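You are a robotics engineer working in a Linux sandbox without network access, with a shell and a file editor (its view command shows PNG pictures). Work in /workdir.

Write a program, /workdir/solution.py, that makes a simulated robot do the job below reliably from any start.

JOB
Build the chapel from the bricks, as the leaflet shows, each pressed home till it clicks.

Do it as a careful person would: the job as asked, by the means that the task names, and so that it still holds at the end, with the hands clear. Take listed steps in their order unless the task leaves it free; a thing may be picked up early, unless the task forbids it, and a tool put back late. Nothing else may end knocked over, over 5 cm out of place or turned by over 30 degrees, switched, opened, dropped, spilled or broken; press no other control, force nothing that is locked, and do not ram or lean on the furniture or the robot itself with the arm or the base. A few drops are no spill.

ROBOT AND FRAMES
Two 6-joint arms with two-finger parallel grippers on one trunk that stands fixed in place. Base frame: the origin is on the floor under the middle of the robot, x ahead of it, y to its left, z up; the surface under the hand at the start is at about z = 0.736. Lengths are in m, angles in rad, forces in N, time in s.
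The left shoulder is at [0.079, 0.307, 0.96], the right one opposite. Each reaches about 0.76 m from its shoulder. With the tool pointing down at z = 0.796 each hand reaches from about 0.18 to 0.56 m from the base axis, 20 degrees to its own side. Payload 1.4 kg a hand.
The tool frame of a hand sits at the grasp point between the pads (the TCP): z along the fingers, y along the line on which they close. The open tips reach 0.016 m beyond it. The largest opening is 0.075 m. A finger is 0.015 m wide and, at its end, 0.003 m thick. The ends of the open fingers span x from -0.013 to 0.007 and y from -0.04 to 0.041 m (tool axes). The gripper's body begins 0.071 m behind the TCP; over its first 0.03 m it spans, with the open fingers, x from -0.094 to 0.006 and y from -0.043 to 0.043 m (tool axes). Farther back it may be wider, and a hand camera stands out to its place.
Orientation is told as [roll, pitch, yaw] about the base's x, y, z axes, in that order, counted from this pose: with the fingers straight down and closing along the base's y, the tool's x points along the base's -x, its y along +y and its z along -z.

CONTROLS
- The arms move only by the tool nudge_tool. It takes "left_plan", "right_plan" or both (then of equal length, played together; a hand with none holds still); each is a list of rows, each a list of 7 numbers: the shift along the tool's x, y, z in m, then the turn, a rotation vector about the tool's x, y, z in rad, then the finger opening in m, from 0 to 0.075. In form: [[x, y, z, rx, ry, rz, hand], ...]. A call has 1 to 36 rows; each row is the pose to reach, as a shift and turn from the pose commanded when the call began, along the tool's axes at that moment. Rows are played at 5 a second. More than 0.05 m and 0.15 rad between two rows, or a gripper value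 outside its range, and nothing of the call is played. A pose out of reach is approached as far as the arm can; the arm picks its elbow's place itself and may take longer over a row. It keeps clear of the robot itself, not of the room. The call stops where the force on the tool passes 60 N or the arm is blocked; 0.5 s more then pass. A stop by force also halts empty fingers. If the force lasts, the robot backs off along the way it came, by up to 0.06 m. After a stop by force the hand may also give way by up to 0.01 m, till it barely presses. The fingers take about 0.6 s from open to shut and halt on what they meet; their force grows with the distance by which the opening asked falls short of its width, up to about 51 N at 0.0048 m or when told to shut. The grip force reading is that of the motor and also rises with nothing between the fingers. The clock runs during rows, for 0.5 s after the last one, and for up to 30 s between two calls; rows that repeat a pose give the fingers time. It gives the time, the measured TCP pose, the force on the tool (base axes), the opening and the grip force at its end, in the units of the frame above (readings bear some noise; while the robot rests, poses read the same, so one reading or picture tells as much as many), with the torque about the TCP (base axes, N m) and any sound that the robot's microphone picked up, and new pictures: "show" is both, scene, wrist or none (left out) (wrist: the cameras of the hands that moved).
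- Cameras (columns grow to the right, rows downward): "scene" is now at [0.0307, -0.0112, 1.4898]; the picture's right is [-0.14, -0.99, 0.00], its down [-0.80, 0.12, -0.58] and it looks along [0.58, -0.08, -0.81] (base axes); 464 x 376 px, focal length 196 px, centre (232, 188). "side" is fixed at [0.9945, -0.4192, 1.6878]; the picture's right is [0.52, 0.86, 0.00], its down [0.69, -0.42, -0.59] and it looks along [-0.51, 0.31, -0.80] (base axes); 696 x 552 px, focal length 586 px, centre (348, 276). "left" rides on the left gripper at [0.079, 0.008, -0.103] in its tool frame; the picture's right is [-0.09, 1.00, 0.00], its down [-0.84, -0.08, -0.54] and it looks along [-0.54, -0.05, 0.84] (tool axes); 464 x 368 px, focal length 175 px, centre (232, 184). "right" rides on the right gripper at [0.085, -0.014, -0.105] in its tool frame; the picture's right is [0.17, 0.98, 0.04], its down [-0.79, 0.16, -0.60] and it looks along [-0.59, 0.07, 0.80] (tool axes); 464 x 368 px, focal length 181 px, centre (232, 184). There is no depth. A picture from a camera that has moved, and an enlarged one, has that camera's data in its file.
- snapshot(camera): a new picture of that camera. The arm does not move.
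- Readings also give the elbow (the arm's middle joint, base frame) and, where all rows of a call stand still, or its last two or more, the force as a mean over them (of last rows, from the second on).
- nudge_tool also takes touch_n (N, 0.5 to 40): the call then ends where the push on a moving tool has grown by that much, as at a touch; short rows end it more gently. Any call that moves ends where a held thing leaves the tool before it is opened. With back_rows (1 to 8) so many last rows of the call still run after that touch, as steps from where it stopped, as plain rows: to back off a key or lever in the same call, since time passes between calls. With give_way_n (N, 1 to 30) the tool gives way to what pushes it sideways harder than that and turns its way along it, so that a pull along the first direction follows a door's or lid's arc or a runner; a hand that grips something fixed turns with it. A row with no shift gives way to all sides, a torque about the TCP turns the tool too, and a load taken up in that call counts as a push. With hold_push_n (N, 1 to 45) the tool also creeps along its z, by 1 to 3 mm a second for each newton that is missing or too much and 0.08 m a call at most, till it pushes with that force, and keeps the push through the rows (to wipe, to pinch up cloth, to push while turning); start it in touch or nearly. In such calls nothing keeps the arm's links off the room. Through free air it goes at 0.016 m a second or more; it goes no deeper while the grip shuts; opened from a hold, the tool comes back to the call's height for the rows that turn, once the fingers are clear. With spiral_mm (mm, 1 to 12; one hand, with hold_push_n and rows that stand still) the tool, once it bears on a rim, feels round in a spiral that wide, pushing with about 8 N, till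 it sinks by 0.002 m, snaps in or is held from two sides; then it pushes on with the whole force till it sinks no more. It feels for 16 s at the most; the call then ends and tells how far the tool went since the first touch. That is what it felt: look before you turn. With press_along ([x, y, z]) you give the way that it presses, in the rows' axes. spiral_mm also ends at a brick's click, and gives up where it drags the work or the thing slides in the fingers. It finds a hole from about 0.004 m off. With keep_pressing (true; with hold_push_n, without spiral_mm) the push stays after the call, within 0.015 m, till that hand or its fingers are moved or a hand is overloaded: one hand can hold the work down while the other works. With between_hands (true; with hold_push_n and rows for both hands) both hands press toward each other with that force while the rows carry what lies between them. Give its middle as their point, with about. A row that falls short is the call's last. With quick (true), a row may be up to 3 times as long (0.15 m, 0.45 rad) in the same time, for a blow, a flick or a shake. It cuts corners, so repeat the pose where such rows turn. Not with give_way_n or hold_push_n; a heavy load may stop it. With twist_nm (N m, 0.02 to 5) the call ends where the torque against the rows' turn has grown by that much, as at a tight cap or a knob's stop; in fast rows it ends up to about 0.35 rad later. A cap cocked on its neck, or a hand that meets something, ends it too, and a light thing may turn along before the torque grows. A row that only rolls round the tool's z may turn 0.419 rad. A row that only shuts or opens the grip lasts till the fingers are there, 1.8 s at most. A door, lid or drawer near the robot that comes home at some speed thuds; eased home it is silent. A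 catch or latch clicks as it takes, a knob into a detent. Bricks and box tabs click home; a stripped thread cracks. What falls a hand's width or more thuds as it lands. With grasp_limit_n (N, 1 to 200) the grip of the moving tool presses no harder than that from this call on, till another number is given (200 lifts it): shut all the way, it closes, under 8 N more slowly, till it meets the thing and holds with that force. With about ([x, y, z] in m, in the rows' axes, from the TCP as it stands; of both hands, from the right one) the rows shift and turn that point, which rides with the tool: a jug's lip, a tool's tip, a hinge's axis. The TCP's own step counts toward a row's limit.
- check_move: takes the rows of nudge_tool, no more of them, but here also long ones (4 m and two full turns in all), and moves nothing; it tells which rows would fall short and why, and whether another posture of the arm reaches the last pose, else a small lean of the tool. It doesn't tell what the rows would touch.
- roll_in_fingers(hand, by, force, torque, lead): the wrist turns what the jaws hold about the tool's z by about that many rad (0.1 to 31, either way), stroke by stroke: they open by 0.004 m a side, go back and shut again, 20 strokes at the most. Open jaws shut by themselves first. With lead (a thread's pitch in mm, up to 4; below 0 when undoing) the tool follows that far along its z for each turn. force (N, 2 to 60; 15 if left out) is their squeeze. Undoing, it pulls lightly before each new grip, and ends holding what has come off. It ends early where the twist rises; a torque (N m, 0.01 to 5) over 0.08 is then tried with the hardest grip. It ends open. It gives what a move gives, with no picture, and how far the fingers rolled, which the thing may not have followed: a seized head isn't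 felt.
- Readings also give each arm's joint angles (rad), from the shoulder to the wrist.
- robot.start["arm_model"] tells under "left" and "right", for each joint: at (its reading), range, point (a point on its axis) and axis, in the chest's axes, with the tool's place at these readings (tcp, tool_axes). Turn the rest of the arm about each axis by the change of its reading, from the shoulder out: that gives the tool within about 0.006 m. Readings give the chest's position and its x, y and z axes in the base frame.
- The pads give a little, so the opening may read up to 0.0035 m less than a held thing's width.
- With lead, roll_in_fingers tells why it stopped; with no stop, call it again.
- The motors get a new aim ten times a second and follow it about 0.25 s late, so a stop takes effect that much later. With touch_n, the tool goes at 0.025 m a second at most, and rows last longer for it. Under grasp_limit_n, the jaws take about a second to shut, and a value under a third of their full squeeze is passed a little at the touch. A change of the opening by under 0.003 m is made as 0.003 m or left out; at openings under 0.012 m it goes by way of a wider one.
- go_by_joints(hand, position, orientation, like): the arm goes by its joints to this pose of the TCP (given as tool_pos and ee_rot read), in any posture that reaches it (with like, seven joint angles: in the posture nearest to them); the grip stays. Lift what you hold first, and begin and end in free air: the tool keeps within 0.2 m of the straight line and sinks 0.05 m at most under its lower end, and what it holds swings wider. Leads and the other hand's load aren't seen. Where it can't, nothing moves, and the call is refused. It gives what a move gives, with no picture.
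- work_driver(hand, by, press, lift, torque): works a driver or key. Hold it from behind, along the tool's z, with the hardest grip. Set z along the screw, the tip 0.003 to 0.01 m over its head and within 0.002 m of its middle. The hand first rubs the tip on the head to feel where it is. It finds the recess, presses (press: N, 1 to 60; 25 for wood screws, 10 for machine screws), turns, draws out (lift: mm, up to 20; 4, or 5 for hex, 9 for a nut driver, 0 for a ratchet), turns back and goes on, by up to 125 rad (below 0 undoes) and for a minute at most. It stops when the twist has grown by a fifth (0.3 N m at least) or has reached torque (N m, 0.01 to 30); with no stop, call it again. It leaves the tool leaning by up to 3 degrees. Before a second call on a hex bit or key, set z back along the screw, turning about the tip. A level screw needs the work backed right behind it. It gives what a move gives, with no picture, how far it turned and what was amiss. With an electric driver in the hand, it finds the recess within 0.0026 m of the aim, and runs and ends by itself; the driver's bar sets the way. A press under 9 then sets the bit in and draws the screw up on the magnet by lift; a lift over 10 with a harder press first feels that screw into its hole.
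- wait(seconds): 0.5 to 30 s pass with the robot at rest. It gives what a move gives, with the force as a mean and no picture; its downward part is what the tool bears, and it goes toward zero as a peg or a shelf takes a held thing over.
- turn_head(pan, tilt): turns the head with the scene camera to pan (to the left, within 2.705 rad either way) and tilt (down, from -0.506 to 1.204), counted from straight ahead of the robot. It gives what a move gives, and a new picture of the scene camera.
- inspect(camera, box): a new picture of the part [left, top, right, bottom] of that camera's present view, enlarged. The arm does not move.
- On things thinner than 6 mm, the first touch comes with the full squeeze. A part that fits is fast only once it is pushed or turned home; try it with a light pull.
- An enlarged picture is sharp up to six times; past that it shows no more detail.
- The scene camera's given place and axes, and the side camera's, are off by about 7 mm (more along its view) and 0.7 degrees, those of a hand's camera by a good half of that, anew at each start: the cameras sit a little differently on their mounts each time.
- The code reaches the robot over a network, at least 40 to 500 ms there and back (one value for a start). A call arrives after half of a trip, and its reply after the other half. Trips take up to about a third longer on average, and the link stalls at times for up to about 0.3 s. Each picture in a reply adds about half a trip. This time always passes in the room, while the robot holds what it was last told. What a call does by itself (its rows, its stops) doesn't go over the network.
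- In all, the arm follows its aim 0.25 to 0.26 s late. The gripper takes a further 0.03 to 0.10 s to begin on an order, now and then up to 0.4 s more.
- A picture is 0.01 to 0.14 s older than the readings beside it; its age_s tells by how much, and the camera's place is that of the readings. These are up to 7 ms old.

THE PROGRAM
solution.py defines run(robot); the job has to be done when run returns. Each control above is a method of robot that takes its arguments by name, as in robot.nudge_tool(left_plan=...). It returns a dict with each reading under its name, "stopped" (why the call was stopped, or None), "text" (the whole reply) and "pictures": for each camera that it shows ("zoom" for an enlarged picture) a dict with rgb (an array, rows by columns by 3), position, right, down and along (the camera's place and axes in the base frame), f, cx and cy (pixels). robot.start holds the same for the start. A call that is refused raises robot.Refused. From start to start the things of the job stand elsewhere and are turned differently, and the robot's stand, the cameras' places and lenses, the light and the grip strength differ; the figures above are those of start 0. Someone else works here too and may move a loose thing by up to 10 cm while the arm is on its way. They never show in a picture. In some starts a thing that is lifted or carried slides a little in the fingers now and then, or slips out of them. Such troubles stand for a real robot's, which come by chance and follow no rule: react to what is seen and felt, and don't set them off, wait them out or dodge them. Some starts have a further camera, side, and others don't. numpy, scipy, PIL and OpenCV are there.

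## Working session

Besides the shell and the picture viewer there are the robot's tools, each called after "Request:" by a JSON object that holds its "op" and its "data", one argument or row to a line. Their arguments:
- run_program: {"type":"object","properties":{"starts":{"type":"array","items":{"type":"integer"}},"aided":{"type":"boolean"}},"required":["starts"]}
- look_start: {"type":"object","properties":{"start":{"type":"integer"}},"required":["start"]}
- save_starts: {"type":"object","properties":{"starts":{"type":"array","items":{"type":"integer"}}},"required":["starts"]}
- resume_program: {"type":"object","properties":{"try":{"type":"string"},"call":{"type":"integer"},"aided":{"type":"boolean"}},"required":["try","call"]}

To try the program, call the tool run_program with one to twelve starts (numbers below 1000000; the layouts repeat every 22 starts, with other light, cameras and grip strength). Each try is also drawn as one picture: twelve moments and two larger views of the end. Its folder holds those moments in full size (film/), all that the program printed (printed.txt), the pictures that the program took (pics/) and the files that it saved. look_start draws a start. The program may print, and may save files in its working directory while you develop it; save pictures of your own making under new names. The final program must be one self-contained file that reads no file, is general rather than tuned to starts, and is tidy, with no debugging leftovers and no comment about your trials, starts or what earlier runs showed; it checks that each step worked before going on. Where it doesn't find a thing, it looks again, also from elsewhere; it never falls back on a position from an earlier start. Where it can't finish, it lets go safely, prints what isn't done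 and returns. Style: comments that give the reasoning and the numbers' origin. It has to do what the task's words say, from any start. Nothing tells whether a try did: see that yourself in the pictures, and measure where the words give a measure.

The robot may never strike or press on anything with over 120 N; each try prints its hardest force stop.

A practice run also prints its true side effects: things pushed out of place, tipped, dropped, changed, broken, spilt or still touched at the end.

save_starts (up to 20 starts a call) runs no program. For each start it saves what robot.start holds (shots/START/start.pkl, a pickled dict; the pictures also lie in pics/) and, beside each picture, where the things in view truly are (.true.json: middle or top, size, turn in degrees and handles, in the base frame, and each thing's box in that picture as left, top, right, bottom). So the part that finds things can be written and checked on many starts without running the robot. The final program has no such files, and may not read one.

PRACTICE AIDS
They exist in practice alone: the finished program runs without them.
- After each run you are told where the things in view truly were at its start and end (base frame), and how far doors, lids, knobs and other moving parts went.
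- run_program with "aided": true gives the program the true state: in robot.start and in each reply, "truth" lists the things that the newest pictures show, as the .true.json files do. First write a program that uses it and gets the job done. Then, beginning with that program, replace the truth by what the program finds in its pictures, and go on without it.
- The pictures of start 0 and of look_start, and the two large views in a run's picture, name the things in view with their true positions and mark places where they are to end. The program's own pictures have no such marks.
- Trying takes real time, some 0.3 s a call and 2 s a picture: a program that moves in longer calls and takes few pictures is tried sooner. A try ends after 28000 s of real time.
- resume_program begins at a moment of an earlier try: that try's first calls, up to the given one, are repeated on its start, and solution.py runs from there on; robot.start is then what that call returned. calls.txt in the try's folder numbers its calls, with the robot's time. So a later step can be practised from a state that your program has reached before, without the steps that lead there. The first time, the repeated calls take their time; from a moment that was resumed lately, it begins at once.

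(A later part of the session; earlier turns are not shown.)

```bash
cd /workdir; wc -l src/*.py dev/*.py; cat src/a_geom.py src/d_arm.py
```

```text
   201 src/a_geom.py
   186 src/b_view.py
   339 src/c_survey.py
   303 src/d_arm.py
   342 src/e_room.py
   202 src/f_hand.py
   231 src/g_fit.py
   190 src/h_build.py
    35 dev/debug.py
     9 dev/ed.py
    97 dev/exp1.py
    24 dev/exp2.py
    22 dev/exp3.py
    88 dev/expbase.py
    40 dev/kin.py
    14 dev/lib.py
     7 dev/make.py
     8 dev/mont.py
    14 dev/rec.py
    18 dev/show.py
    57 dev/sim.py
    15 dev/state.py
    19 dev/sv.py
  2461 total
from collections import namedtuple
from itertools import islice, product

import cv2
import numpy as np
from scipy.optimize import linear_sum_assignment
from scipy.spatial import ConvexHull
from scipy.spatial.transform import Rotation

cv2.setNumThreads(1)
UP = np.array([0.0, 0.0, 1.0])


# ---------------------------------------------------------------- poses (4 x 4 matrices)

def pose(position=(0, 0, 0), turn=(0, 0, 0)):
    """A pose from a place and a rotation vector or matrix."""
    out = np.eye(4)
    turn = np.asarray(turn, float)
    out[:3, :3] = turn if turn.ndim == 2 else cv2.Rodrigues(turn)[0]
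    out[:3, 3] = position
    return out


def flat(x, y, z, yaw):
    return pose((x, y, z), (0, 0, yaw))


def inverse(frame):
    return pose(-frame[:3, :3].T @ frame[:3, 3], frame[:3, :3].T)


def apply(frame, points):
    return np.asarray(points) @ frame[:3, :3].T + frame[:3, 3]


def shifted(frame, by):
    return pose(frame[:3, 3] + by, frame[:3, :3])


def turn_of(frame):
    return Rotation.from_matrix(frame[:3, :3]).as_rotvec()


def yaw_of(frame):
    return np.arctan2(frame[1, 0], frame[0, 0])


def wrap(angle, period=2 * np.pi):
    return (angle + period / 2) % period - period / 2


def norm(vector):
    return np.linalg.norm(vector, axis=-1)


def levelled(frame):
    return flat(*frame[:3, 3], yaw_of(frame))


def tilt_of(frame):
    return np.arccos(np.clip(frame[2, 2], -1, 1))


# ---------------------------------------------------------------- the bricks

# Measured on the bricks: twice the size of the common small ones, with hollow studs.
PITCH, BRICK, THIN = 0.016, 0.0192, 0.0064
STUD_RADIUS, HOLE_RADIUS, STUD_HEIGHT = 0.0047, 0.003, 0.0041
PLAY = 0.0001        # each side lies this far inside the stud grid
SLOPE_LIP = 0.0068   # height of a roof brick's low end


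class Solid:
    """A convex body: its corners, face planes and the edges between the faces."""

    studs = np.zeros((0, 3))

    def __init__(self, corners):
        self.corners = np.array(corners, float)
        planes = np.unique(ConvexHull(self.corners).equations.round(7) + 0.0, axis=0)
        self.normals, self.offsets = planes[:, :3], planes[:, 3]
        on_face = np.abs(self.corners @ self.normals.T + self.offsets) < 1e-6
        self.faces = [np.flatnonzero(column) for column in on_face.T]
        self.edges = []
        for a in range(len(self.corners)):
            for b in range(a):
                shared = np.flatnonzero(on_face[a] & on_face[b])
                if len(shared) == 2:
                    self.edges.append((a, b, *shared))

    def hides(self, eye, points, margin=-0.0003):
        """Which points are behind the body, grown by margin, as seen from eye."""
        start = self.normals @ eye + self.offsets - margin
        rate = (points - eye) @ self.normals.T
        with np.errstate(divide='ignore', invalid='ignore'):
            cross = -start / rate
        enter = np.where(rate < 0, cross, 0).max(axis=1)
        leave = np.where(rate >= 0, cross, 1).min(axis=1)
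        return enter < np.minimum(leave, 1)


class Shape(Solid):
    """A brick; the origin is the middle of its underside, x runs along its length."""

    def __init__(self, name, long, wide, height, studded=True, sloped=False):
        self.name, self.height, self.sloped = name, height, sloped
        self.half = np.array([long, wide]) * PITCH / 2 - PLAY
        x, y = self.half
        profile = [(-x, 0), (x, 0), (x, height), (-x, height)]
        columns = range(long)
        if sloped:   # the high end, with the one row of studs, is at +x
            profile[3:] = [(x + PLAY - PITCH, height), (-x, SLOPE_LIP)]
            columns = [long - 1]
        super().__init__([(u, side, z) for u, z in profile for side in (-y, y)])
        self.studs = np.array([((i - (long - 1) / 2) * PITCH, (j - (wide - 1) / 2) * PITCH, height + STUD_HEIGHT)
                               for i in columns for j in range(wide) if studded]).reshape(-1, 3)
        # the turn after which the shape looks the same again
        self.period = 2 * np.pi if sloped else np.pi / 2 if long == wide else np.pi
        self.middle = np.array([0, 0, height / 2])
        self.top = height + STUD_HEIGHT * studded
        self.radius = norm(self.half)

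    def outline(self, eye, step):
        """Edge samples that face the eye: rows of point, tangent, sign and weight.

        The sign tells on which side of a stud's ring the picture is brighter; the ring's top is
        brighter than its hole and its wall. A body's edges have sign 0: either side may be.
        """
        rows = []
        facing = self.normals @ eye + self.offsets > 0
        for a, b, one, other in self.edges:
            if facing[one] or facing[other]:
                along = self.corners[b] - self.corners[a]
                count = max(1, round(norm(along) / step))
                block = np.zeros((count, 8))
                block[:, :3] = self.corners[a] + np.outer((np.arange(count) + 0.5) / count, along)
                block[:, 3:6] = along / norm(along)
                blunt = self.normals[one] @ self.normals[other] > 0.7
                block[:, 7] = 0.3 if blunt else 1.0
                rows.append(block)
        if len(self.studs) and eye[2] > self.height + STUD_HEIGHT:
            for radius, sign in ((HOLE_RADIUS, 1), (STUD_RADIUS, -1)):
                count = max(8, round(2 * np.pi * radius / step))
                angle = np.arange(count) * 2 * np.pi / count
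                ring = np.zeros((count, 8))
                ring[:, 0], ring[:, 1] = radius * np.cos(angle), radius * np.sin(angle)
                ring[:, 3], ring[:, 4], ring[:, 6], ring[:, 7] = -np.sin(angle), np.cos(angle), sign, 1.0
                rows.append((ring + np.pad(self.studs, ((0, 0), (0, 5)))[:, None]).reshape(-1, 8))
        rows = np.vstack(rows)
        return rows[~self.studs_hide(eye, rows[:, :3])]

    def studs_hide(self, eye, points):
        hidden = np.zeros(len(points), bool)
        top = self.height + STUD_HEIGHT
        if len(self.studs) and eye[2] > top:
            low = np.flatnonzero(points[:, 2] < top - 0.001)
            for level in (top, top - STUD_HEIGHT / 2):
                share = (level - eye[2]) / (points[low, 2] - eye[2])
                passing = eye[:2] + share[:, None] * (points[low, :2] - eye[:2])
                hidden[low] |= (norm(passing[:, None] - self.studs[:, :2]) < STUD_RADIUS + 0.0004).any(axis=1)
        return hidden


BASE = Shape('base plate', 10, 6, THIN)
TILE = Shape('2x2 tile', 2, 2, THIN, studded=False)
PLATE = Shape('2x2 plate', 2, 2, THIN)
SLOPE = Shape('2x3 sloped brick', 3, 2, BRICK, sloped=True)
B22, B23, B24 = (Shape(f'2x{n} brick', n, 2, BRICK) for n in (2, 3, 4))
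B12, B14 = (Shape(f'1x{n} brick', n, 1, BRICK) for n in (2, 4))
SMALL_SHAPES = (TILE, PLATE, SLOPE, B22, B23, B24, B12, B14)


# ---------------------------------------------------------------- the chapel, from the leaflet

Step = namedtuple('Step', 'shape colour slot')


def step(shape, colour, x, y, level, yaw=0):
    """x and y in studs from the base plate's middle, to the right and to the back; level in bricks."""
    return Step(shape, colour, flat(x * PITCH, y * PITCH, THIN + level * BRICK, yaw))


# The leaflet's order. Within one of its pictures the middle piece goes first, so that no piece
# has to be fitted between two others.
CHAPEL = (
    step(TILE, 'beige', 0, -1, 0), step(B22, 'brown', 0, 1, 0),
    step(B23, 'grey', -2.5, 1, 0), step(B23, 'grey', 2.5, 1, 0),
    step(B22, 'brown', 0, 1, 1), step(B23, 'blue', -2.5, 1, 1), step(B23, 'purple', 2.5, 1, 1),
    step(B24, 'white', -2, 1, 2), step(B24, 'white', 2, 1, 2),
    step(B22, 'white', 0, 1, 3), step(SLOPE, 'red', -2.5, 1, 3), step(SLOPE, 'red', 2.5, 1, 3, np.pi),
    step(B22, 'light blue', 0, 1, 4), step(PLATE, 'red', 0, 1, 5),
    step(B12, 'yellow', 0, 0.5, 16 / 3), step(B12, 'yellow', 0, 0.5, 19 / 3),
    step(B14, 'yellow', 0, 0.5, 22 / 3), step(B12, 'yellow', 0, 0.5, 25 / 3),
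)
SPARES = ((B24, 'red'), (B22, 'grey'))   # on the table, but not in the leaflet


def chapel_parts(count):
    """The base plate and the first count pieces, as (shape, pose on the base plate)."""
    return [(BASE, np.eye(4))] + [(shape, slot) for shape, _, slot in CHAPEL[:count]]


# ---------------------------------------------------------------- the arms

# The links as robot.start["arm_model"] gives them. Both arms are counted here with the right one's signs.
SIDES = {'left': 1, 'right': -1}
SHOULDER, SHOULDER_OUT = np.array([0.06, 0.3, 0.96]), 0.02
UPPER_ARM, FOREARM, WRIST_LINK = 0.264, np.array([-0.06, 0, 0.245]), 0.074
WRIST_TO_TCP = np.array([0.044, 0, 0.1663])
JOINT_LOW = np.array([-2.58, -1.54, 0.3, -1.536, 0.035, -2.06])   # the elbow is straight at 0.24
JOINT_HIGH = np.array([2.58, 2.06, 3.05, 1.536, 3.107, 2.06])
FINGERS_DOWN = np.diag([-1.0, 1.0, -1.0])
# Leaning the hand by this much puts the grasp point under the wrist, so a press does not bend the wrist.
UPRIGHT = np.arctan2(WRIST_TO_TCP[0], WRIST_TO_TCP[2])
WIDEST = 0.075


def chain(side, joints):
    """The tool's pose at these joint angles, and each joint's axis as a point and a direction."""
    turn, shoulder, elbow, pitch, sway, roll = joints
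    links = (((SHOULDER[0], side * SHOULDER[1], SHOULDER[2]), (0, 0, 1), turn),
             ((SHOULDER_OUT, 0, 0), (0, 1, 0), shoulder),
             ((0, 0, UPPER_ARM), (0, 1, 0), elbow),
             (FOREARM, (0, 1, 0), pitch - np.pi),
             ((0, 0, -WRIST_LINK), (-1, 0, 0), sway - np.pi / 2),
             ((0, 0, 0), (0, 0, -1), roll))
    frame, axes = np.eye(4), []
    for place, axis, angle in links:
        frame = frame @ pose(place, np.multiply(axis, angle))
        axes.append((frame[:3, 3], frame[:3, :3] @ axis))
    return frame @ pose(turn=FINGERS_DOWN) @ pose(WRIST_TO_TCP), axes


def solve(side, tool):
    """The joint angles for a tool pose, and how much farther the arm could stretch (below 0: too far)."""
    wrist = apply(tool, -WRIST_TO_TCP) - SHOULDER * (1, side, 1)
    turn = np.arctan2(wrist[1], wrist[0])
    hand = flat(0, 0, 0, -turn)[:3, :3] @ tool[:3, :3] @ FINGERS_DOWN
    pitch = np.arctan2(hand[0, 2], hand[2, 2])
    out = np.hypot(wrist[0], wrist[1]) - SHOULDER_OUT + WRIST_LINK * np.sin(pitch)
    up = wrist[2] + WRIST_LINK * np.cos(pitch)
    fore = norm(FOREARM)
    bend = np.arccos(np.clip((out ** 2 + up ** 2 - UPPER_ARM ** 2 - fore ** 2) / (2 * UPPER_ARM * fore), -1, 1))
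    shoulder = np.arctan2(out, up) - np.arctan2(fore * np.sin(bend), UPPER_ARM + fore * np.cos(bend))
    elbow = bend - np.arctan2(FOREARM[0], FOREARM[2])
    joints = (turn, shoulder, elbow, pitch - shoulder - elbow + np.pi,
              np.pi / 2 + np.arcsin(np.clip(hand[1, 2], -1, 1)), -np.arctan2(hand[1, 0], hand[1, 1]))
    return np.array(joints), UPPER_ARM + fore - np.hypot(out, up)


def jacobian(axes, point):
    """How a point that rides with the tool shifts and turns, per joint."""
    return np.array([np.concatenate([np.cross(axis, point - at), axis]) for at, axis in axes]).T


# A finger's outline as the hand's camera shows it, in tool axes with y counted from the pad: from the
# root of the slanted far edge round the tip to the root of the straight near edge.
FINGER_OUTLINE = np.array([(-35.8, 0, -30), (-16.6, 0, 1.6), (-1.6, 0, 17.6), (5.5, 1.7, 16), (6, 2.8, 14.5),
                           (5.9, 7.6, -12.2), (6, 12.8, -25)]) / 1000
FINGER_BODY = np.array([(0, 0, 16), (6, 0, 16), (6, 3, 16), (0, 3, 16), (-16.6, 0, 1.6), (-54, 0, -60),
                        (6, 0, -60), (6, 27, -60), (-54, 27, -60)]) / 1000
FINGERS = {side: Solid(FINGER_BODY * (1, side, 1)) for side in (-1, 1)}
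TIP = np.array([0.003, 0, 0.016])   # midway between the fingers' very ends


def finger_edges(opening):
    """Edge samples of both fingers' outlines; the fingers are darker than anything behind them."""
    rows = []
    for side in (-1, 1):
        corners = (FINGER_OUTLINE + (0, opening / 2, 0)) * (1, side, 1)
        for a, b in zip(corners, corners[1:]):
            count = max(3, int(norm(b - a) / 0.001))
            rows += [(*(a + (b - a) * (k + 0.5) / count), *(b - a) / norm(b - a), -side, 1) for k in range(count)]
    return np.array(rows)


class Arm:
    """One arm: where its tool truly is, what its camera sees, and moves that allow for the joints' friction."""

    # Friction keeps each joint this far (rad) behind its aim; refined from the readings as the arm works.
    USUAL_LAG = np.array([0.007, 0.025, 0.021, 0.018, 0.015, 0.016])
    # A joint has to run at least this far for its lag to be the same every time.
    RUN_UP = np.array([0.012, 0.025, 0.025, 0.025, 0.025, 0.025])

    STIFFNESS = np.array([80.0, 80.0, 80.0, 10.0, 10.0, 10.0])   # N m per rad

    def __init__(self, robot, name):
        self.robot, self.name, self.side = robot, name, SIDES[name]
        self.forget()
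        self.lags = {way: self.USUAL_LAG.copy() for way in (-1, 1)}
        self.way = np.ones(6)
        self.aim = None            # the joint angles last commanded; None after a call that ended early
        self.opening = WIDEST
        self.clicks = 0            # how many have been heard in this arm's calls
        self.note(robot.start)
        self.lens = robot.start['pictures'][name]
        self.mount = self.told_mount = inverse(chain(self.side, self.joints)[0]) @ View(self.lens).frame
        self.knows_fingers = False

    def forget(self):
        self.error = np.zeros(9)   # the six joints' zero errors and the shoulder's shift
        self.sightings = []

    def listen(self, reply):
        self.clicks += 'click' in (reply.get('heard') or '')
        return reply

    def note(self, reply):
        self.reply = self.listen(reply)
        turn = Rotation.from_euler('xyz', reply[self.name + '_ee_rot']).as_matrix() @ FINGERS_DOWN
        self.joints = solve(self.side, pose(reply[self.name + '_tool_pos'], turn))[0]
        self.width = reply[self.name + '_width']
        return reply

    def tool_at(self, joints):
        return shifted(chain(self.side, joints + self.error[:6])[0], self.error[6:])

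    @property
    def tool(self):
        return self.tool_at(self.joints)

    @property
    def camera(self):
        return self.tool @ self.mount

    def joints_for(self, tool):
        return solve(self.side, shifted(tool, -self.error[6:]))[0] - self.error[:6]

    def radius(self, points):
        """How far points are from the upright axis that the arm turns about."""
        return norm(points[..., :2] - SHOULDER[:2] * (1, self.side) - self.error[6:8])

    def outward(self, points):
        away = (points - SHOULDER * (1, self.side, 1) - self.error[6:]) * (1, 1, 0)
        return away / norm(away)[..., None]

    def reaches(self, tool, spare=0.004):
        """Whether the pose is in reach, with room in every joint for the lag and the run-up."""
        joints, slack = solve(self.side, shifted(tool, -self.error[6:]))
        joints = joints - self.error[:6]
        return slack > spare and (joints > JOINT_LOW + 0.08).all() and (joints < JOINT_HIGH - 0.08).all()

    def joints_near(self, tool, inward=0.0):
        """Joint angles for a pose, drawn toward the arm's axis by inward or as far as it takes to reach it."""
        for _ in range(20):
            joints, slack = solve(self.side, shifted(tool, -self.error[6:] - inward * self.outward(tool[:3, 3])))
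            if slack > 0.002:
                break
            inward += 0.0025 - slack
        return np.clip(joints - self.error[:6], JOINT_LOW + 0.05, JOINT_HIGH - 0.05)

    # ------------------------------------------------------------ seeing

    def look(self, point, reach):
        """An enlarged picture that shows at least reach on every side of a point in the room."""
        lens, point = self.lens, apply(inverse(self.camera), point)
        size = np.array(lens['rgb'].shape[1::-1], float)
        depth = max(point[2], 0.03)
        half = size / 2 * np.clip(reach / depth * lens['f'] / (size[1] / 2), 1 / 5.5, 1)
        middle = np.clip(lens['f'] * point[:2] / depth + (lens['cx'], lens['cy']), half, size - half)
        box = np.concatenate([middle - half, middle + half]).tolist()
        for _ in range(3):   # after a fast move the arm creeps on for a while, and a picture is older than its pose
            view = View(self.listen(self.robot.inspect(camera=self.name, box=box))['pictures']['zoom'])
            crept = norm(view.frame[:3, 3] - (chain(self.side, self.joints)[0] @ self.told_mount)[:3, 3])
            if crept > .0008: log('    crept', crept * 1000)  #D
            self.joints = solve(self.side, view.frame @ inverse(self.told_mount))[0]
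            if crept < 0.002:
                break
        return view

    def blinds(self, opening=None):
        """The fingers as things that hide others, in the camera's frame."""
        half = (self.width if opening is None else opening) / 2
        return [(FINGERS[side], inverse(self.mount) @ pose((0, side * half, 0)), 0.001) for side in (-1, 1)]

    def find_own_fingers(self):
        """Fits the open fingers' outline, which tells how the camera truly sits on its bracket."""
        view, rows = self.look(self.tool[:3, 3], 0.046), finger_edges(self.width)
        told, tries = inverse(self.told_mount), []
        for lift in (-0.006, 0, 0.006):
            frame = shifted(told, lift * told[:3, 3] / norm(told[:3, 3]))
            scores = view.slide(rows, frame, 30, 2)
            shift = np.array(np.unravel_index(scores.argmax(), scores.shape))[::-1] - 30
            frame = shifted(frame, np.append(shift * 2 * frame[2, 3] / view.f, 0))
            frame = view.refine(rows, frame, [0.004] * 3 + [0.007] * 3, prior=told)
            tries.append((view.quality(rows, frame), frame))
        quality, frame = max(tries, key=lambda attempt: attempt[0])
        if quality > 0.75:
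            self.mount = inverse(frame)
        return quality > 0.75

    def learn(self, seen, known, doubt):
        """Refits the arm's errors to one more sighting: a pose in the camera's frame that is known in the room.

        doubt holds the uncertainty of the known pose: three shifts and three turns, in the room's axes.
        """
        self.sightings.append((self.joints, self.mount @ seen, known, np.array(doubt)))
        usual = np.array([0.02, 0.025, 0.025, 0.04, 0.04, 0.05, 0.02, 0.02, 0.015])
        for _ in range(3):
            matrix, vector = np.diag(usual ** -2), -self.error / usual ** 2
            for joints, relative, truth, spread in self.sightings[-60:]:
                tool, axes = chain(self.side, joints + self.error[:6])
                placed = tool @ relative
                miss = np.concatenate([truth[:3, 3] - placed[:3, 3] - self.error[6:], turn_of(truth @ inverse(placed))])
                rates = np.hstack([jacobian(axes, placed[:3, 3]), np.eye(6, 3)])
                weight = spread ** -2 / (1 + (miss / spread / 4) ** 2)
                matrix, vector = matrix + rates.T @ (rates * weight[:, None]), vector + rates.T @ (weight * miss)
            self.error = self.error + np.linalg.solve(matrix, vector)

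    # ------------------------------------------------------------ moving

    def jump(self, joints):
        """Commands an absolute pose, after which the aim is known again."""
        tool = chain(self.side, joints)[0]
        angles = Rotation.from_matrix(tool[:3, :3] @ FINGERS_DOWN).as_euler('xyz')
        self.note(self.robot.go_by_joints(hand=self.name, position=tool[:3, 3].tolist(), orientation=angles.tolist()))
        self.aim = None if self.reply['stopped'] else np.array(joints, float)

    def play(self, path, opening=None, **options):
        """Commands a path of joint angles, one row each or more where a step is too long for a row."""
        if self.aim is None:
            self.jump(self.joints)
        if opening is not None:
            self.opening = float(np.clip(opening, 0, WIDEST))
        steps = [(self.aim, chain(self.side, self.aim)[0])]
        for joints in np.clip(path, JOINT_LOW, JOINT_HIGH):
            start, count = steps[-1][0], 1
            while True:
                between = [start + (joints - start) * (k + 1) / count for k in range(count)]
                frames = [steps[-1][1]] + [chain(self.side, angles)[0] for angles in between]
                moves = [inverse(a) @ b for a, b in zip(frames, frames[1:])]
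                excess = max(max(norm(move[:3, 3]) / 0.047, norm(turn_of(move)) / 0.13) for move in moves)
                if excess <= 1:
                    break
                count = max(count + 1, int(count * excess))
            steps += zip(between, frames[1:])
        while len(steps) > 1:
            rows, back = [], inverse(steps[0][1])
            for _, frame in steps[1:37]:
                turn = turn_of(back @ frame)
                if norm(turn) > 1.6:   # beyond this, rotation vectors differ by more than the turns between them
                    break
                rows.append([*(back @ frame)[:3, 3].tolist(), *turn.tolist(), self.opening])
            steps = steps[len(rows):]
            self.note(self.robot.nudge_tool(**{self.name + '_plan': rows}, **options))
            self.aim = steps[0][0]
            if self.reply['stopped'] or 'out of reach' in self.reply['text']:
                self.aim = None
                break
        return self.reply

    def lag(self, way):
        return way * np.where(way > 0, self.lags[1], self.lags[-1])

    def ease_onto(self, tool, back, opening=None):
        """Comes to a pose from the offset back, with every joint running steadily one way.

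        The joints then trail their aims by the same angles each time, which are added to the aims.
        That repeats to about half a millimetre, where small corrections in place would stick and jump.
        """
        end = self.joints_for(tool)
        run = end - self.joints_for(shifted(tool, back))
        self.way = np.where(np.abs(run) > 0.003, np.sign(run), self.way)
        start = end - self.way * np.maximum(np.abs(run), self.RUN_UP)
        path = [start + self.lag(-self.way)] * 2
        path += [end + (start - end) * share + self.lag(self.way) for share in (0.8, 0.55, 0.3, 0.1, 0, 0)]
        self.play(path, opening)
        if self.aim is not None:
            trailing = np.clip((self.aim - self.joints) * self.way, -0.01, 0.05)
            for way, lags in self.lags.items():
                lags += 0.3 * (trailing - lags) * (self.way == way)
        return self.reply

    def follow(self, path, opening=None, pace=1.0):
        """Runs straight, in joint angles, to each point of path, with every running joint's aim leading by its lag.

        The row that takes up the slack before each leg also keeps the trailing arm from cutting the corner.
        pace is the most that a joint turns in a row.
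        """
        aims, start = [], self.joints
        for end in path:
            lead = self.lag(np.sign(end - start) * (np.abs(end - start) > 0.003))
            if lead.any():
                aims += list(np.linspace(start, end, 2 + int(np.abs(end - start).max() / pace)) + lead)
                start = end
        return self.play(aims + aims[-1:] * 2 or [start], opening)

    def glide(self, tool, opening=None):
        """Goes gently and straight to a pose nearby."""
        return self.follow([self.joints_near(tool)], opening, 0.05)

    def pushing(self, force, point, joints):
        """How far the joints' aims have to lead for the hand to push with force at a point in the room."""
        axes = chain(self.side, joints + self.error[:6])[1]
        return jacobian(axes, point - self.error[6:])[:3].T @ force / self.STIFFNESS

    def grip(self, opening, rows=1, **options):
        if self.aim is None:
            self.jump(self.joints)
        return self.play([self.aim] * rows, opening, **options)

    def wait(self, seconds=0.5):
        return self.note(self.robot.wait(seconds=seconds))
```

```bash
cd /workdir; cat src/f_hand.py
```

```text
# ---------------------------------------------------------------- taking and setting down

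class Mishap(Exception):
    """Something is not as planned. The builder then looks at the table again and plans anew."""


class Hand(Arm):
    """An arm with what it holds, and its moves about the room."""

    def __init__(self, robot, name, room):
        super().__init__(robot, name)
        self.room = room
        self.piece = self.grasp = None
        self.held = None   # the held piece's pose in the camera's frame
        # Out to the side, where the arm hides nothing from the head and is out of the other one's way.
        self.home = hand_pose((0.13, self.side * 0.62, 0.99), self.side * 1.35, 0.3)

    def parts_of(self, piece):
        return chapel_parts(self.room.built) if piece is self.room.plate else [(piece.shape, np.eye(4))]

    def check(self):
        """Raises if the last call ended early or the fingers have lost their piece."""
        if self.piece and self.width < self.grasp.width - 0.007:
            lost, self.piece = self.piece, None
            raise Mishap(f'the {lost.name} slipped out of the {self.name} hand')
        if self.reply['stopped']:
            raise Mishap(f'the {self.name} arm stopped: {self.reply["stopped"]}')

    def travel(self, goal, opening=None):
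        hand = hand_balls(self, max(self.width, opening or 0))
        if self.piece:
            hand = np.vstack([hand, carried(self.mount @ self.held, underside(self.piece.shape))])
        route = find_route(self, goal, hand, self.room.boxes([self.piece]))
        if route is None:
            raise Mishap(f'the {self.name} arm finds no clear way')
        self.follow(route, opening)
        self.check()

    def park(self):
        if norm(self.tool[:3, 3] - self.home[:3, 3]) > 0.07:
            self.travel(self.home)

    def rise(self, by=LOOK_HEIGHT):
        self.glide(shifted(self.tool, UP * by))

    def get_bearings(self):
        """Learns the arm's errors from two looks at the base plate, with the hand well above the table."""
        plate, parts = self.room.plate.frame, chapel_parts(self.room.built)
        outward = self.outward(plate[:3, 3])
        for swing in (0, -0.5 * self.side):
            heading = np.arctan2(outward[1], outward[0]) + swing
            tools = (hand_pose(plate[:3, 3] + UP * 0.13 - outward * back, heading, lean)
                     for back in (0.06, 0.03, 0, 0.1, 0.14, 0.18, 0.22, 0.26, 0.3, 0.34) for lean in (UPRIGHT, 0))
            tool = next((tool for tool in tools if self.radius(tool[:3, 3]) < 0.46 and fits(self, tool, WIDEST, self.room.boxes(), 0.02)), None)
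            if tool is None:
                continue
            self.travel(tool, WIDEST)
            self.wait()
            if not self.knows_fingers:
                self.knows_fingers = self.find_own_fingers()
            view = self.look(plate[:3, 3], 0.09 + 0.12 * norm(plate[:3, 3] - self.camera[:3, 3]))
            seen, quality = locate_widely(view, parts, inverse(self.camera) @ plate, self.blinds())
            log('bearings', self.name, self.knows_fingers, quality, six(inverse(plate) @ self.camera @ seen)); shot(view, 'cal', (parts, seen, self.blinds()))  #D
            if quality > 0.7:
                self.learn(seen, plate, (0.004, 0.004, 0.002, 0.006, 0.006, 0.01))
        if not (self.sightings and self.knows_fingers):
            raise Mishap(f'the {self.name} camera does not make out the base plate and the fingers')

    def sight(self, piece, radius, learn=False):
        """Finds a piece on the table within radius of where it is thought to be."""
        view = self.look(apply(piece.frame, piece.shape.middle), piece.shape.radius + radius + 0.012)
        wide = dict(turns=(-0.1, 0, 0.1), lifts=(-0.006, 0, 0.006)) if radius > 0.008 else {}
        finder = locate_on_studs if piece is self.room.plate else locate
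        seen, quality = finder(view, self.parts_of(piece), inverse(self.camera) @ piece.frame, radius,
                               (0.008, 0.008, 0.008, 0.04, 0.04, 0.1), blinds=self.blinds(), **wide)
        log('  sight', piece.name, quality, six(inverse(piece.frame) @ self.camera @ seen)); shot(view, 'sight', (self.parts_of(piece), seen, self.blinds()), bad=quality < .75)  #D
        if quality < 0.6 or tilt_of(self.camera @ seen) > 0.15:
            raise Mishap(f'the {piece.name} is not where it was seen')
        if learn and piece.surveyed:
            self.learn(seen, piece.frame, (0.004, 0.004, 0.002, 0.015, 0.015, 0.04))
        piece.frame, piece.surveyed = levelled(self.camera @ seen), False
        return seen

    def see_held(self, view=None, blinds=()):
        """Measures how the piece sits in the fingers now; it may have slid."""
        view = view or self.look(apply(self.camera @ self.held, self.piece.shape.middle), self.piece.shape.radius + 0.015)
        parts, blinds = self.parts_of(self.piece), self.blinds() + list(blinds)
        held, quality = locate(view, parts, self.held, 0.002, (0.003,) * 3 + (0.05,) * 3, blinds=blinds, keep=1)
        for tip in (0, -0.15, 0.15, -0.3, 0.3):
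            if quality < 0.75:   # a sliding piece mostly turns about the line between the pads
                turned = inverse(self.mount) @ pose(TIP / 2, (0, tip, 0)) @ pose(-TIP / 2) @ self.mount @ self.held
                other = locate(view, parts, turned, 0.008, (0.005,) * 3 + (0.1,) * 3, turns=(-0.06, 0, 0.06), blinds=blinds)
                held, quality = max((held, quality), other, key=lambda result: result[1])
        self.qh = quality  #D
        if norm(held[:3, 3] - self.held[:3, 3]) > .001 or quality < .7: log('  held', quality, six(inverse(self.held) @ held)); shot(view, 'held', (parts, held, blinds), bad=quality < .7)  #D
        if quality < 0.55:
            raise Mishap(f'the {self.piece.name} is not seen in the fingers')
        self.held = held

    def settle_on(self, piece, hand, sideways, heights):
        """Comes to the pose hand, given in the piece's frame, again and again till it is within these bounds.

        Returns the piece's pose in the camera's frame, and how far the hand is off along the closing line.
        """
        trim = np.zeros(3)
        for _ in range(8):
            self.ease_onto(shifted(piece.frame @ hand, trim), UP * 0.02)
            self.check()
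            seen = self.sight(piece, 0.008)
            miss = self.tool[:3, 3] - (piece.frame @ hand)[:3, 3]
            trim -= 0.25 * miss
            across = miss @ self.tool[:3, 1]
            along = norm((miss - across * self.tool[:3, 1])[:2])
            log('  miss', along * 1000, across * 1000, miss[2] * 1000)  #D
            if along < 0.003 and abs(across) < sideways and heights[0] < miss[2] < heights[1]:
                return seen, across
        raise Mishap(f'the {self.name} hand does not settle on the {piece.name}')

    def take(self, piece, grasp):
        """Picks a piece up. False if a close look shows that it has to be held some other way."""
        log('take', self.name, piece.name, piece.frame[:2, 3] * 1000, 'lean', np.degrees(grasp.lean), 't', self.reply['t'])  #D
        self.travel(shifted(piece.frame @ grasp.hand, UP * LOOK_HEIGHT), grasp.opening)
        self.sight(piece, 0.02, learn=True)
        if not can_take(self, piece.frame, grasp, self.room.boxes([piece])):
            return False
        shallow = apply(grasp.hand, TIP)[2] < 0.007   # the fingers get a few millimetres to hold at most
        seen, across = self.settle_on(piece, grasp.hand, 0.2 * (grasp.opening - grasp.width) + 0.001,
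                                      (-0.0012, 0.0015) if shallow else (-0.002, 0.003))
        self.grip(0, 3)
        self.piece, self.grasp = piece, grasp
        # Shutting brings the piece to the middle between the pads.
        self.held = shifted(seen, self.mount[1, :3] * across)
        log('  width', self.width * 1000)  #D
        self.check()
        self.rise()
        self.check()
        self.see_held()
        log('  hold', self.qh, six(inverse(grasp.hand @ self.mount @ self.held)))  #D
        return True

    def rake(self, piece, hand, stroke):
        """Draws a piece over the table with the shut fingertips on its top; the pads grip better than the table."""
        log('rake', self.name, piece.name, piece.frame[:2, 3] * 1000, stroke * 1000, 't', self.reply['t'])  #D
        self.travel(shifted(piece.frame @ hand, UP * 0.025), 0)
        self.sight(piece, 0.02, learn=True)
        tool, path = self.tool_at(self.joints_near(piece.frame @ hand)), []
        for share in np.linspace(0, 1, 5):
            joints = self.joints_near(shifted(tool, stroke * share))
            # 2.5 N is more than the joints' friction can take away at full stretch.
            path.append(joints + self.pushing(-2.5 * UP, apply(tool, TIP) + stroke * share, joints))
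        self.follow([self.joints_near(shifted(tool, UP * 0.012)), self.joints_for(tool)] + path[:1], pace=0.03)  #D
        shot(self.look(apply(self.tool, TIP), .05), 'rake'); log('  touch', apply(inverse(piece.frame) @ self.tool, TIP) * 1000, apply(hand, TIP) * 1000)  #D
        self.follow(path, pace=0.05)
        shot(self.look(apply(self.tool, TIP), .05), 'rake')  #D
        piece.frame = shifted(piece.frame, (self.tool[:3, 3] - tool[:3, 3]) * (1, 1, 0))
        self.rise(0.03)
        self.check()
        self.sight(piece, 0.02)

    def bringing(self, frame):
        """The tool's pose that brings the held piece to frame."""
        return frame @ inverse(self.mount @ self.held)

    def release(self, opening):
        self.piece = None
        self.play([self.joints] * 3, opening)
        self.rise()
        self.check()

    def clutter(self, frame):
        """The length of sharp edges, but for those of known things, where the held piece is to come down."""
        shape, back = self.piece.shape, inverse(self.camera)
        view = self.look(frame[:3, 3], shape.radius + 0.02)
        scale = view.f / apply(back, frame[:3, 3])[2]
        spot = grown(silhouette(view, shape, back @ frame), round(0.004 * scale))
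        known = [(shape, self.held)] + [part[:2] for part in self.blinds()]
        for piece in [self.room.plate] + self.room.loose:
            known += [(part, back @ piece.frame @ slot) for part, slot in self.parts_of(piece) if piece is not self.piece]
        hidden = np.zeros(spot.shape, np.uint8)
        for solid, own in known:
            silhouette(view, solid, own, hidden)
        steep = np.hypot(*view.slopes(0.8)).max(axis=2) > 0.25
        shot(view, 'spot', ([(shape, np.eye(4))], back @ frame, [(s, o, 0) for s, o in known]))  #D
        return (steep & spot & ~grown(hidden, round(0.006 * scale))).sum() / 3 / scale   # such an edge is 3 pixels wide

    def set_down(self, frame):
        piece = self.piece
        log('set down', piece.name, frame[:2, 3] * 1000)  #D
        self.travel(self.bringing(shifted(frame, UP * LOOK_HEIGHT)))
        self.see_held()
        clutter = self.clutter(frame)
        log('  clutter', clutter * 1000)  #D
        if clutter > 0.03:
            raise Mishap(f'something lies where the {piece.name} was to be set down')
        # Aiming 4 mm low makes sure that the piece stands before it is let go; the soft arm then presses with some 2 N.
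        self.glide(self.bringing(shifted(frame, -UP * 0.004)))
        self.check()
        piece.frame = levelled(self.camera @ self.held)
        self.release(self.grasp.opening)
        self.sight(piece, 0.01)
```

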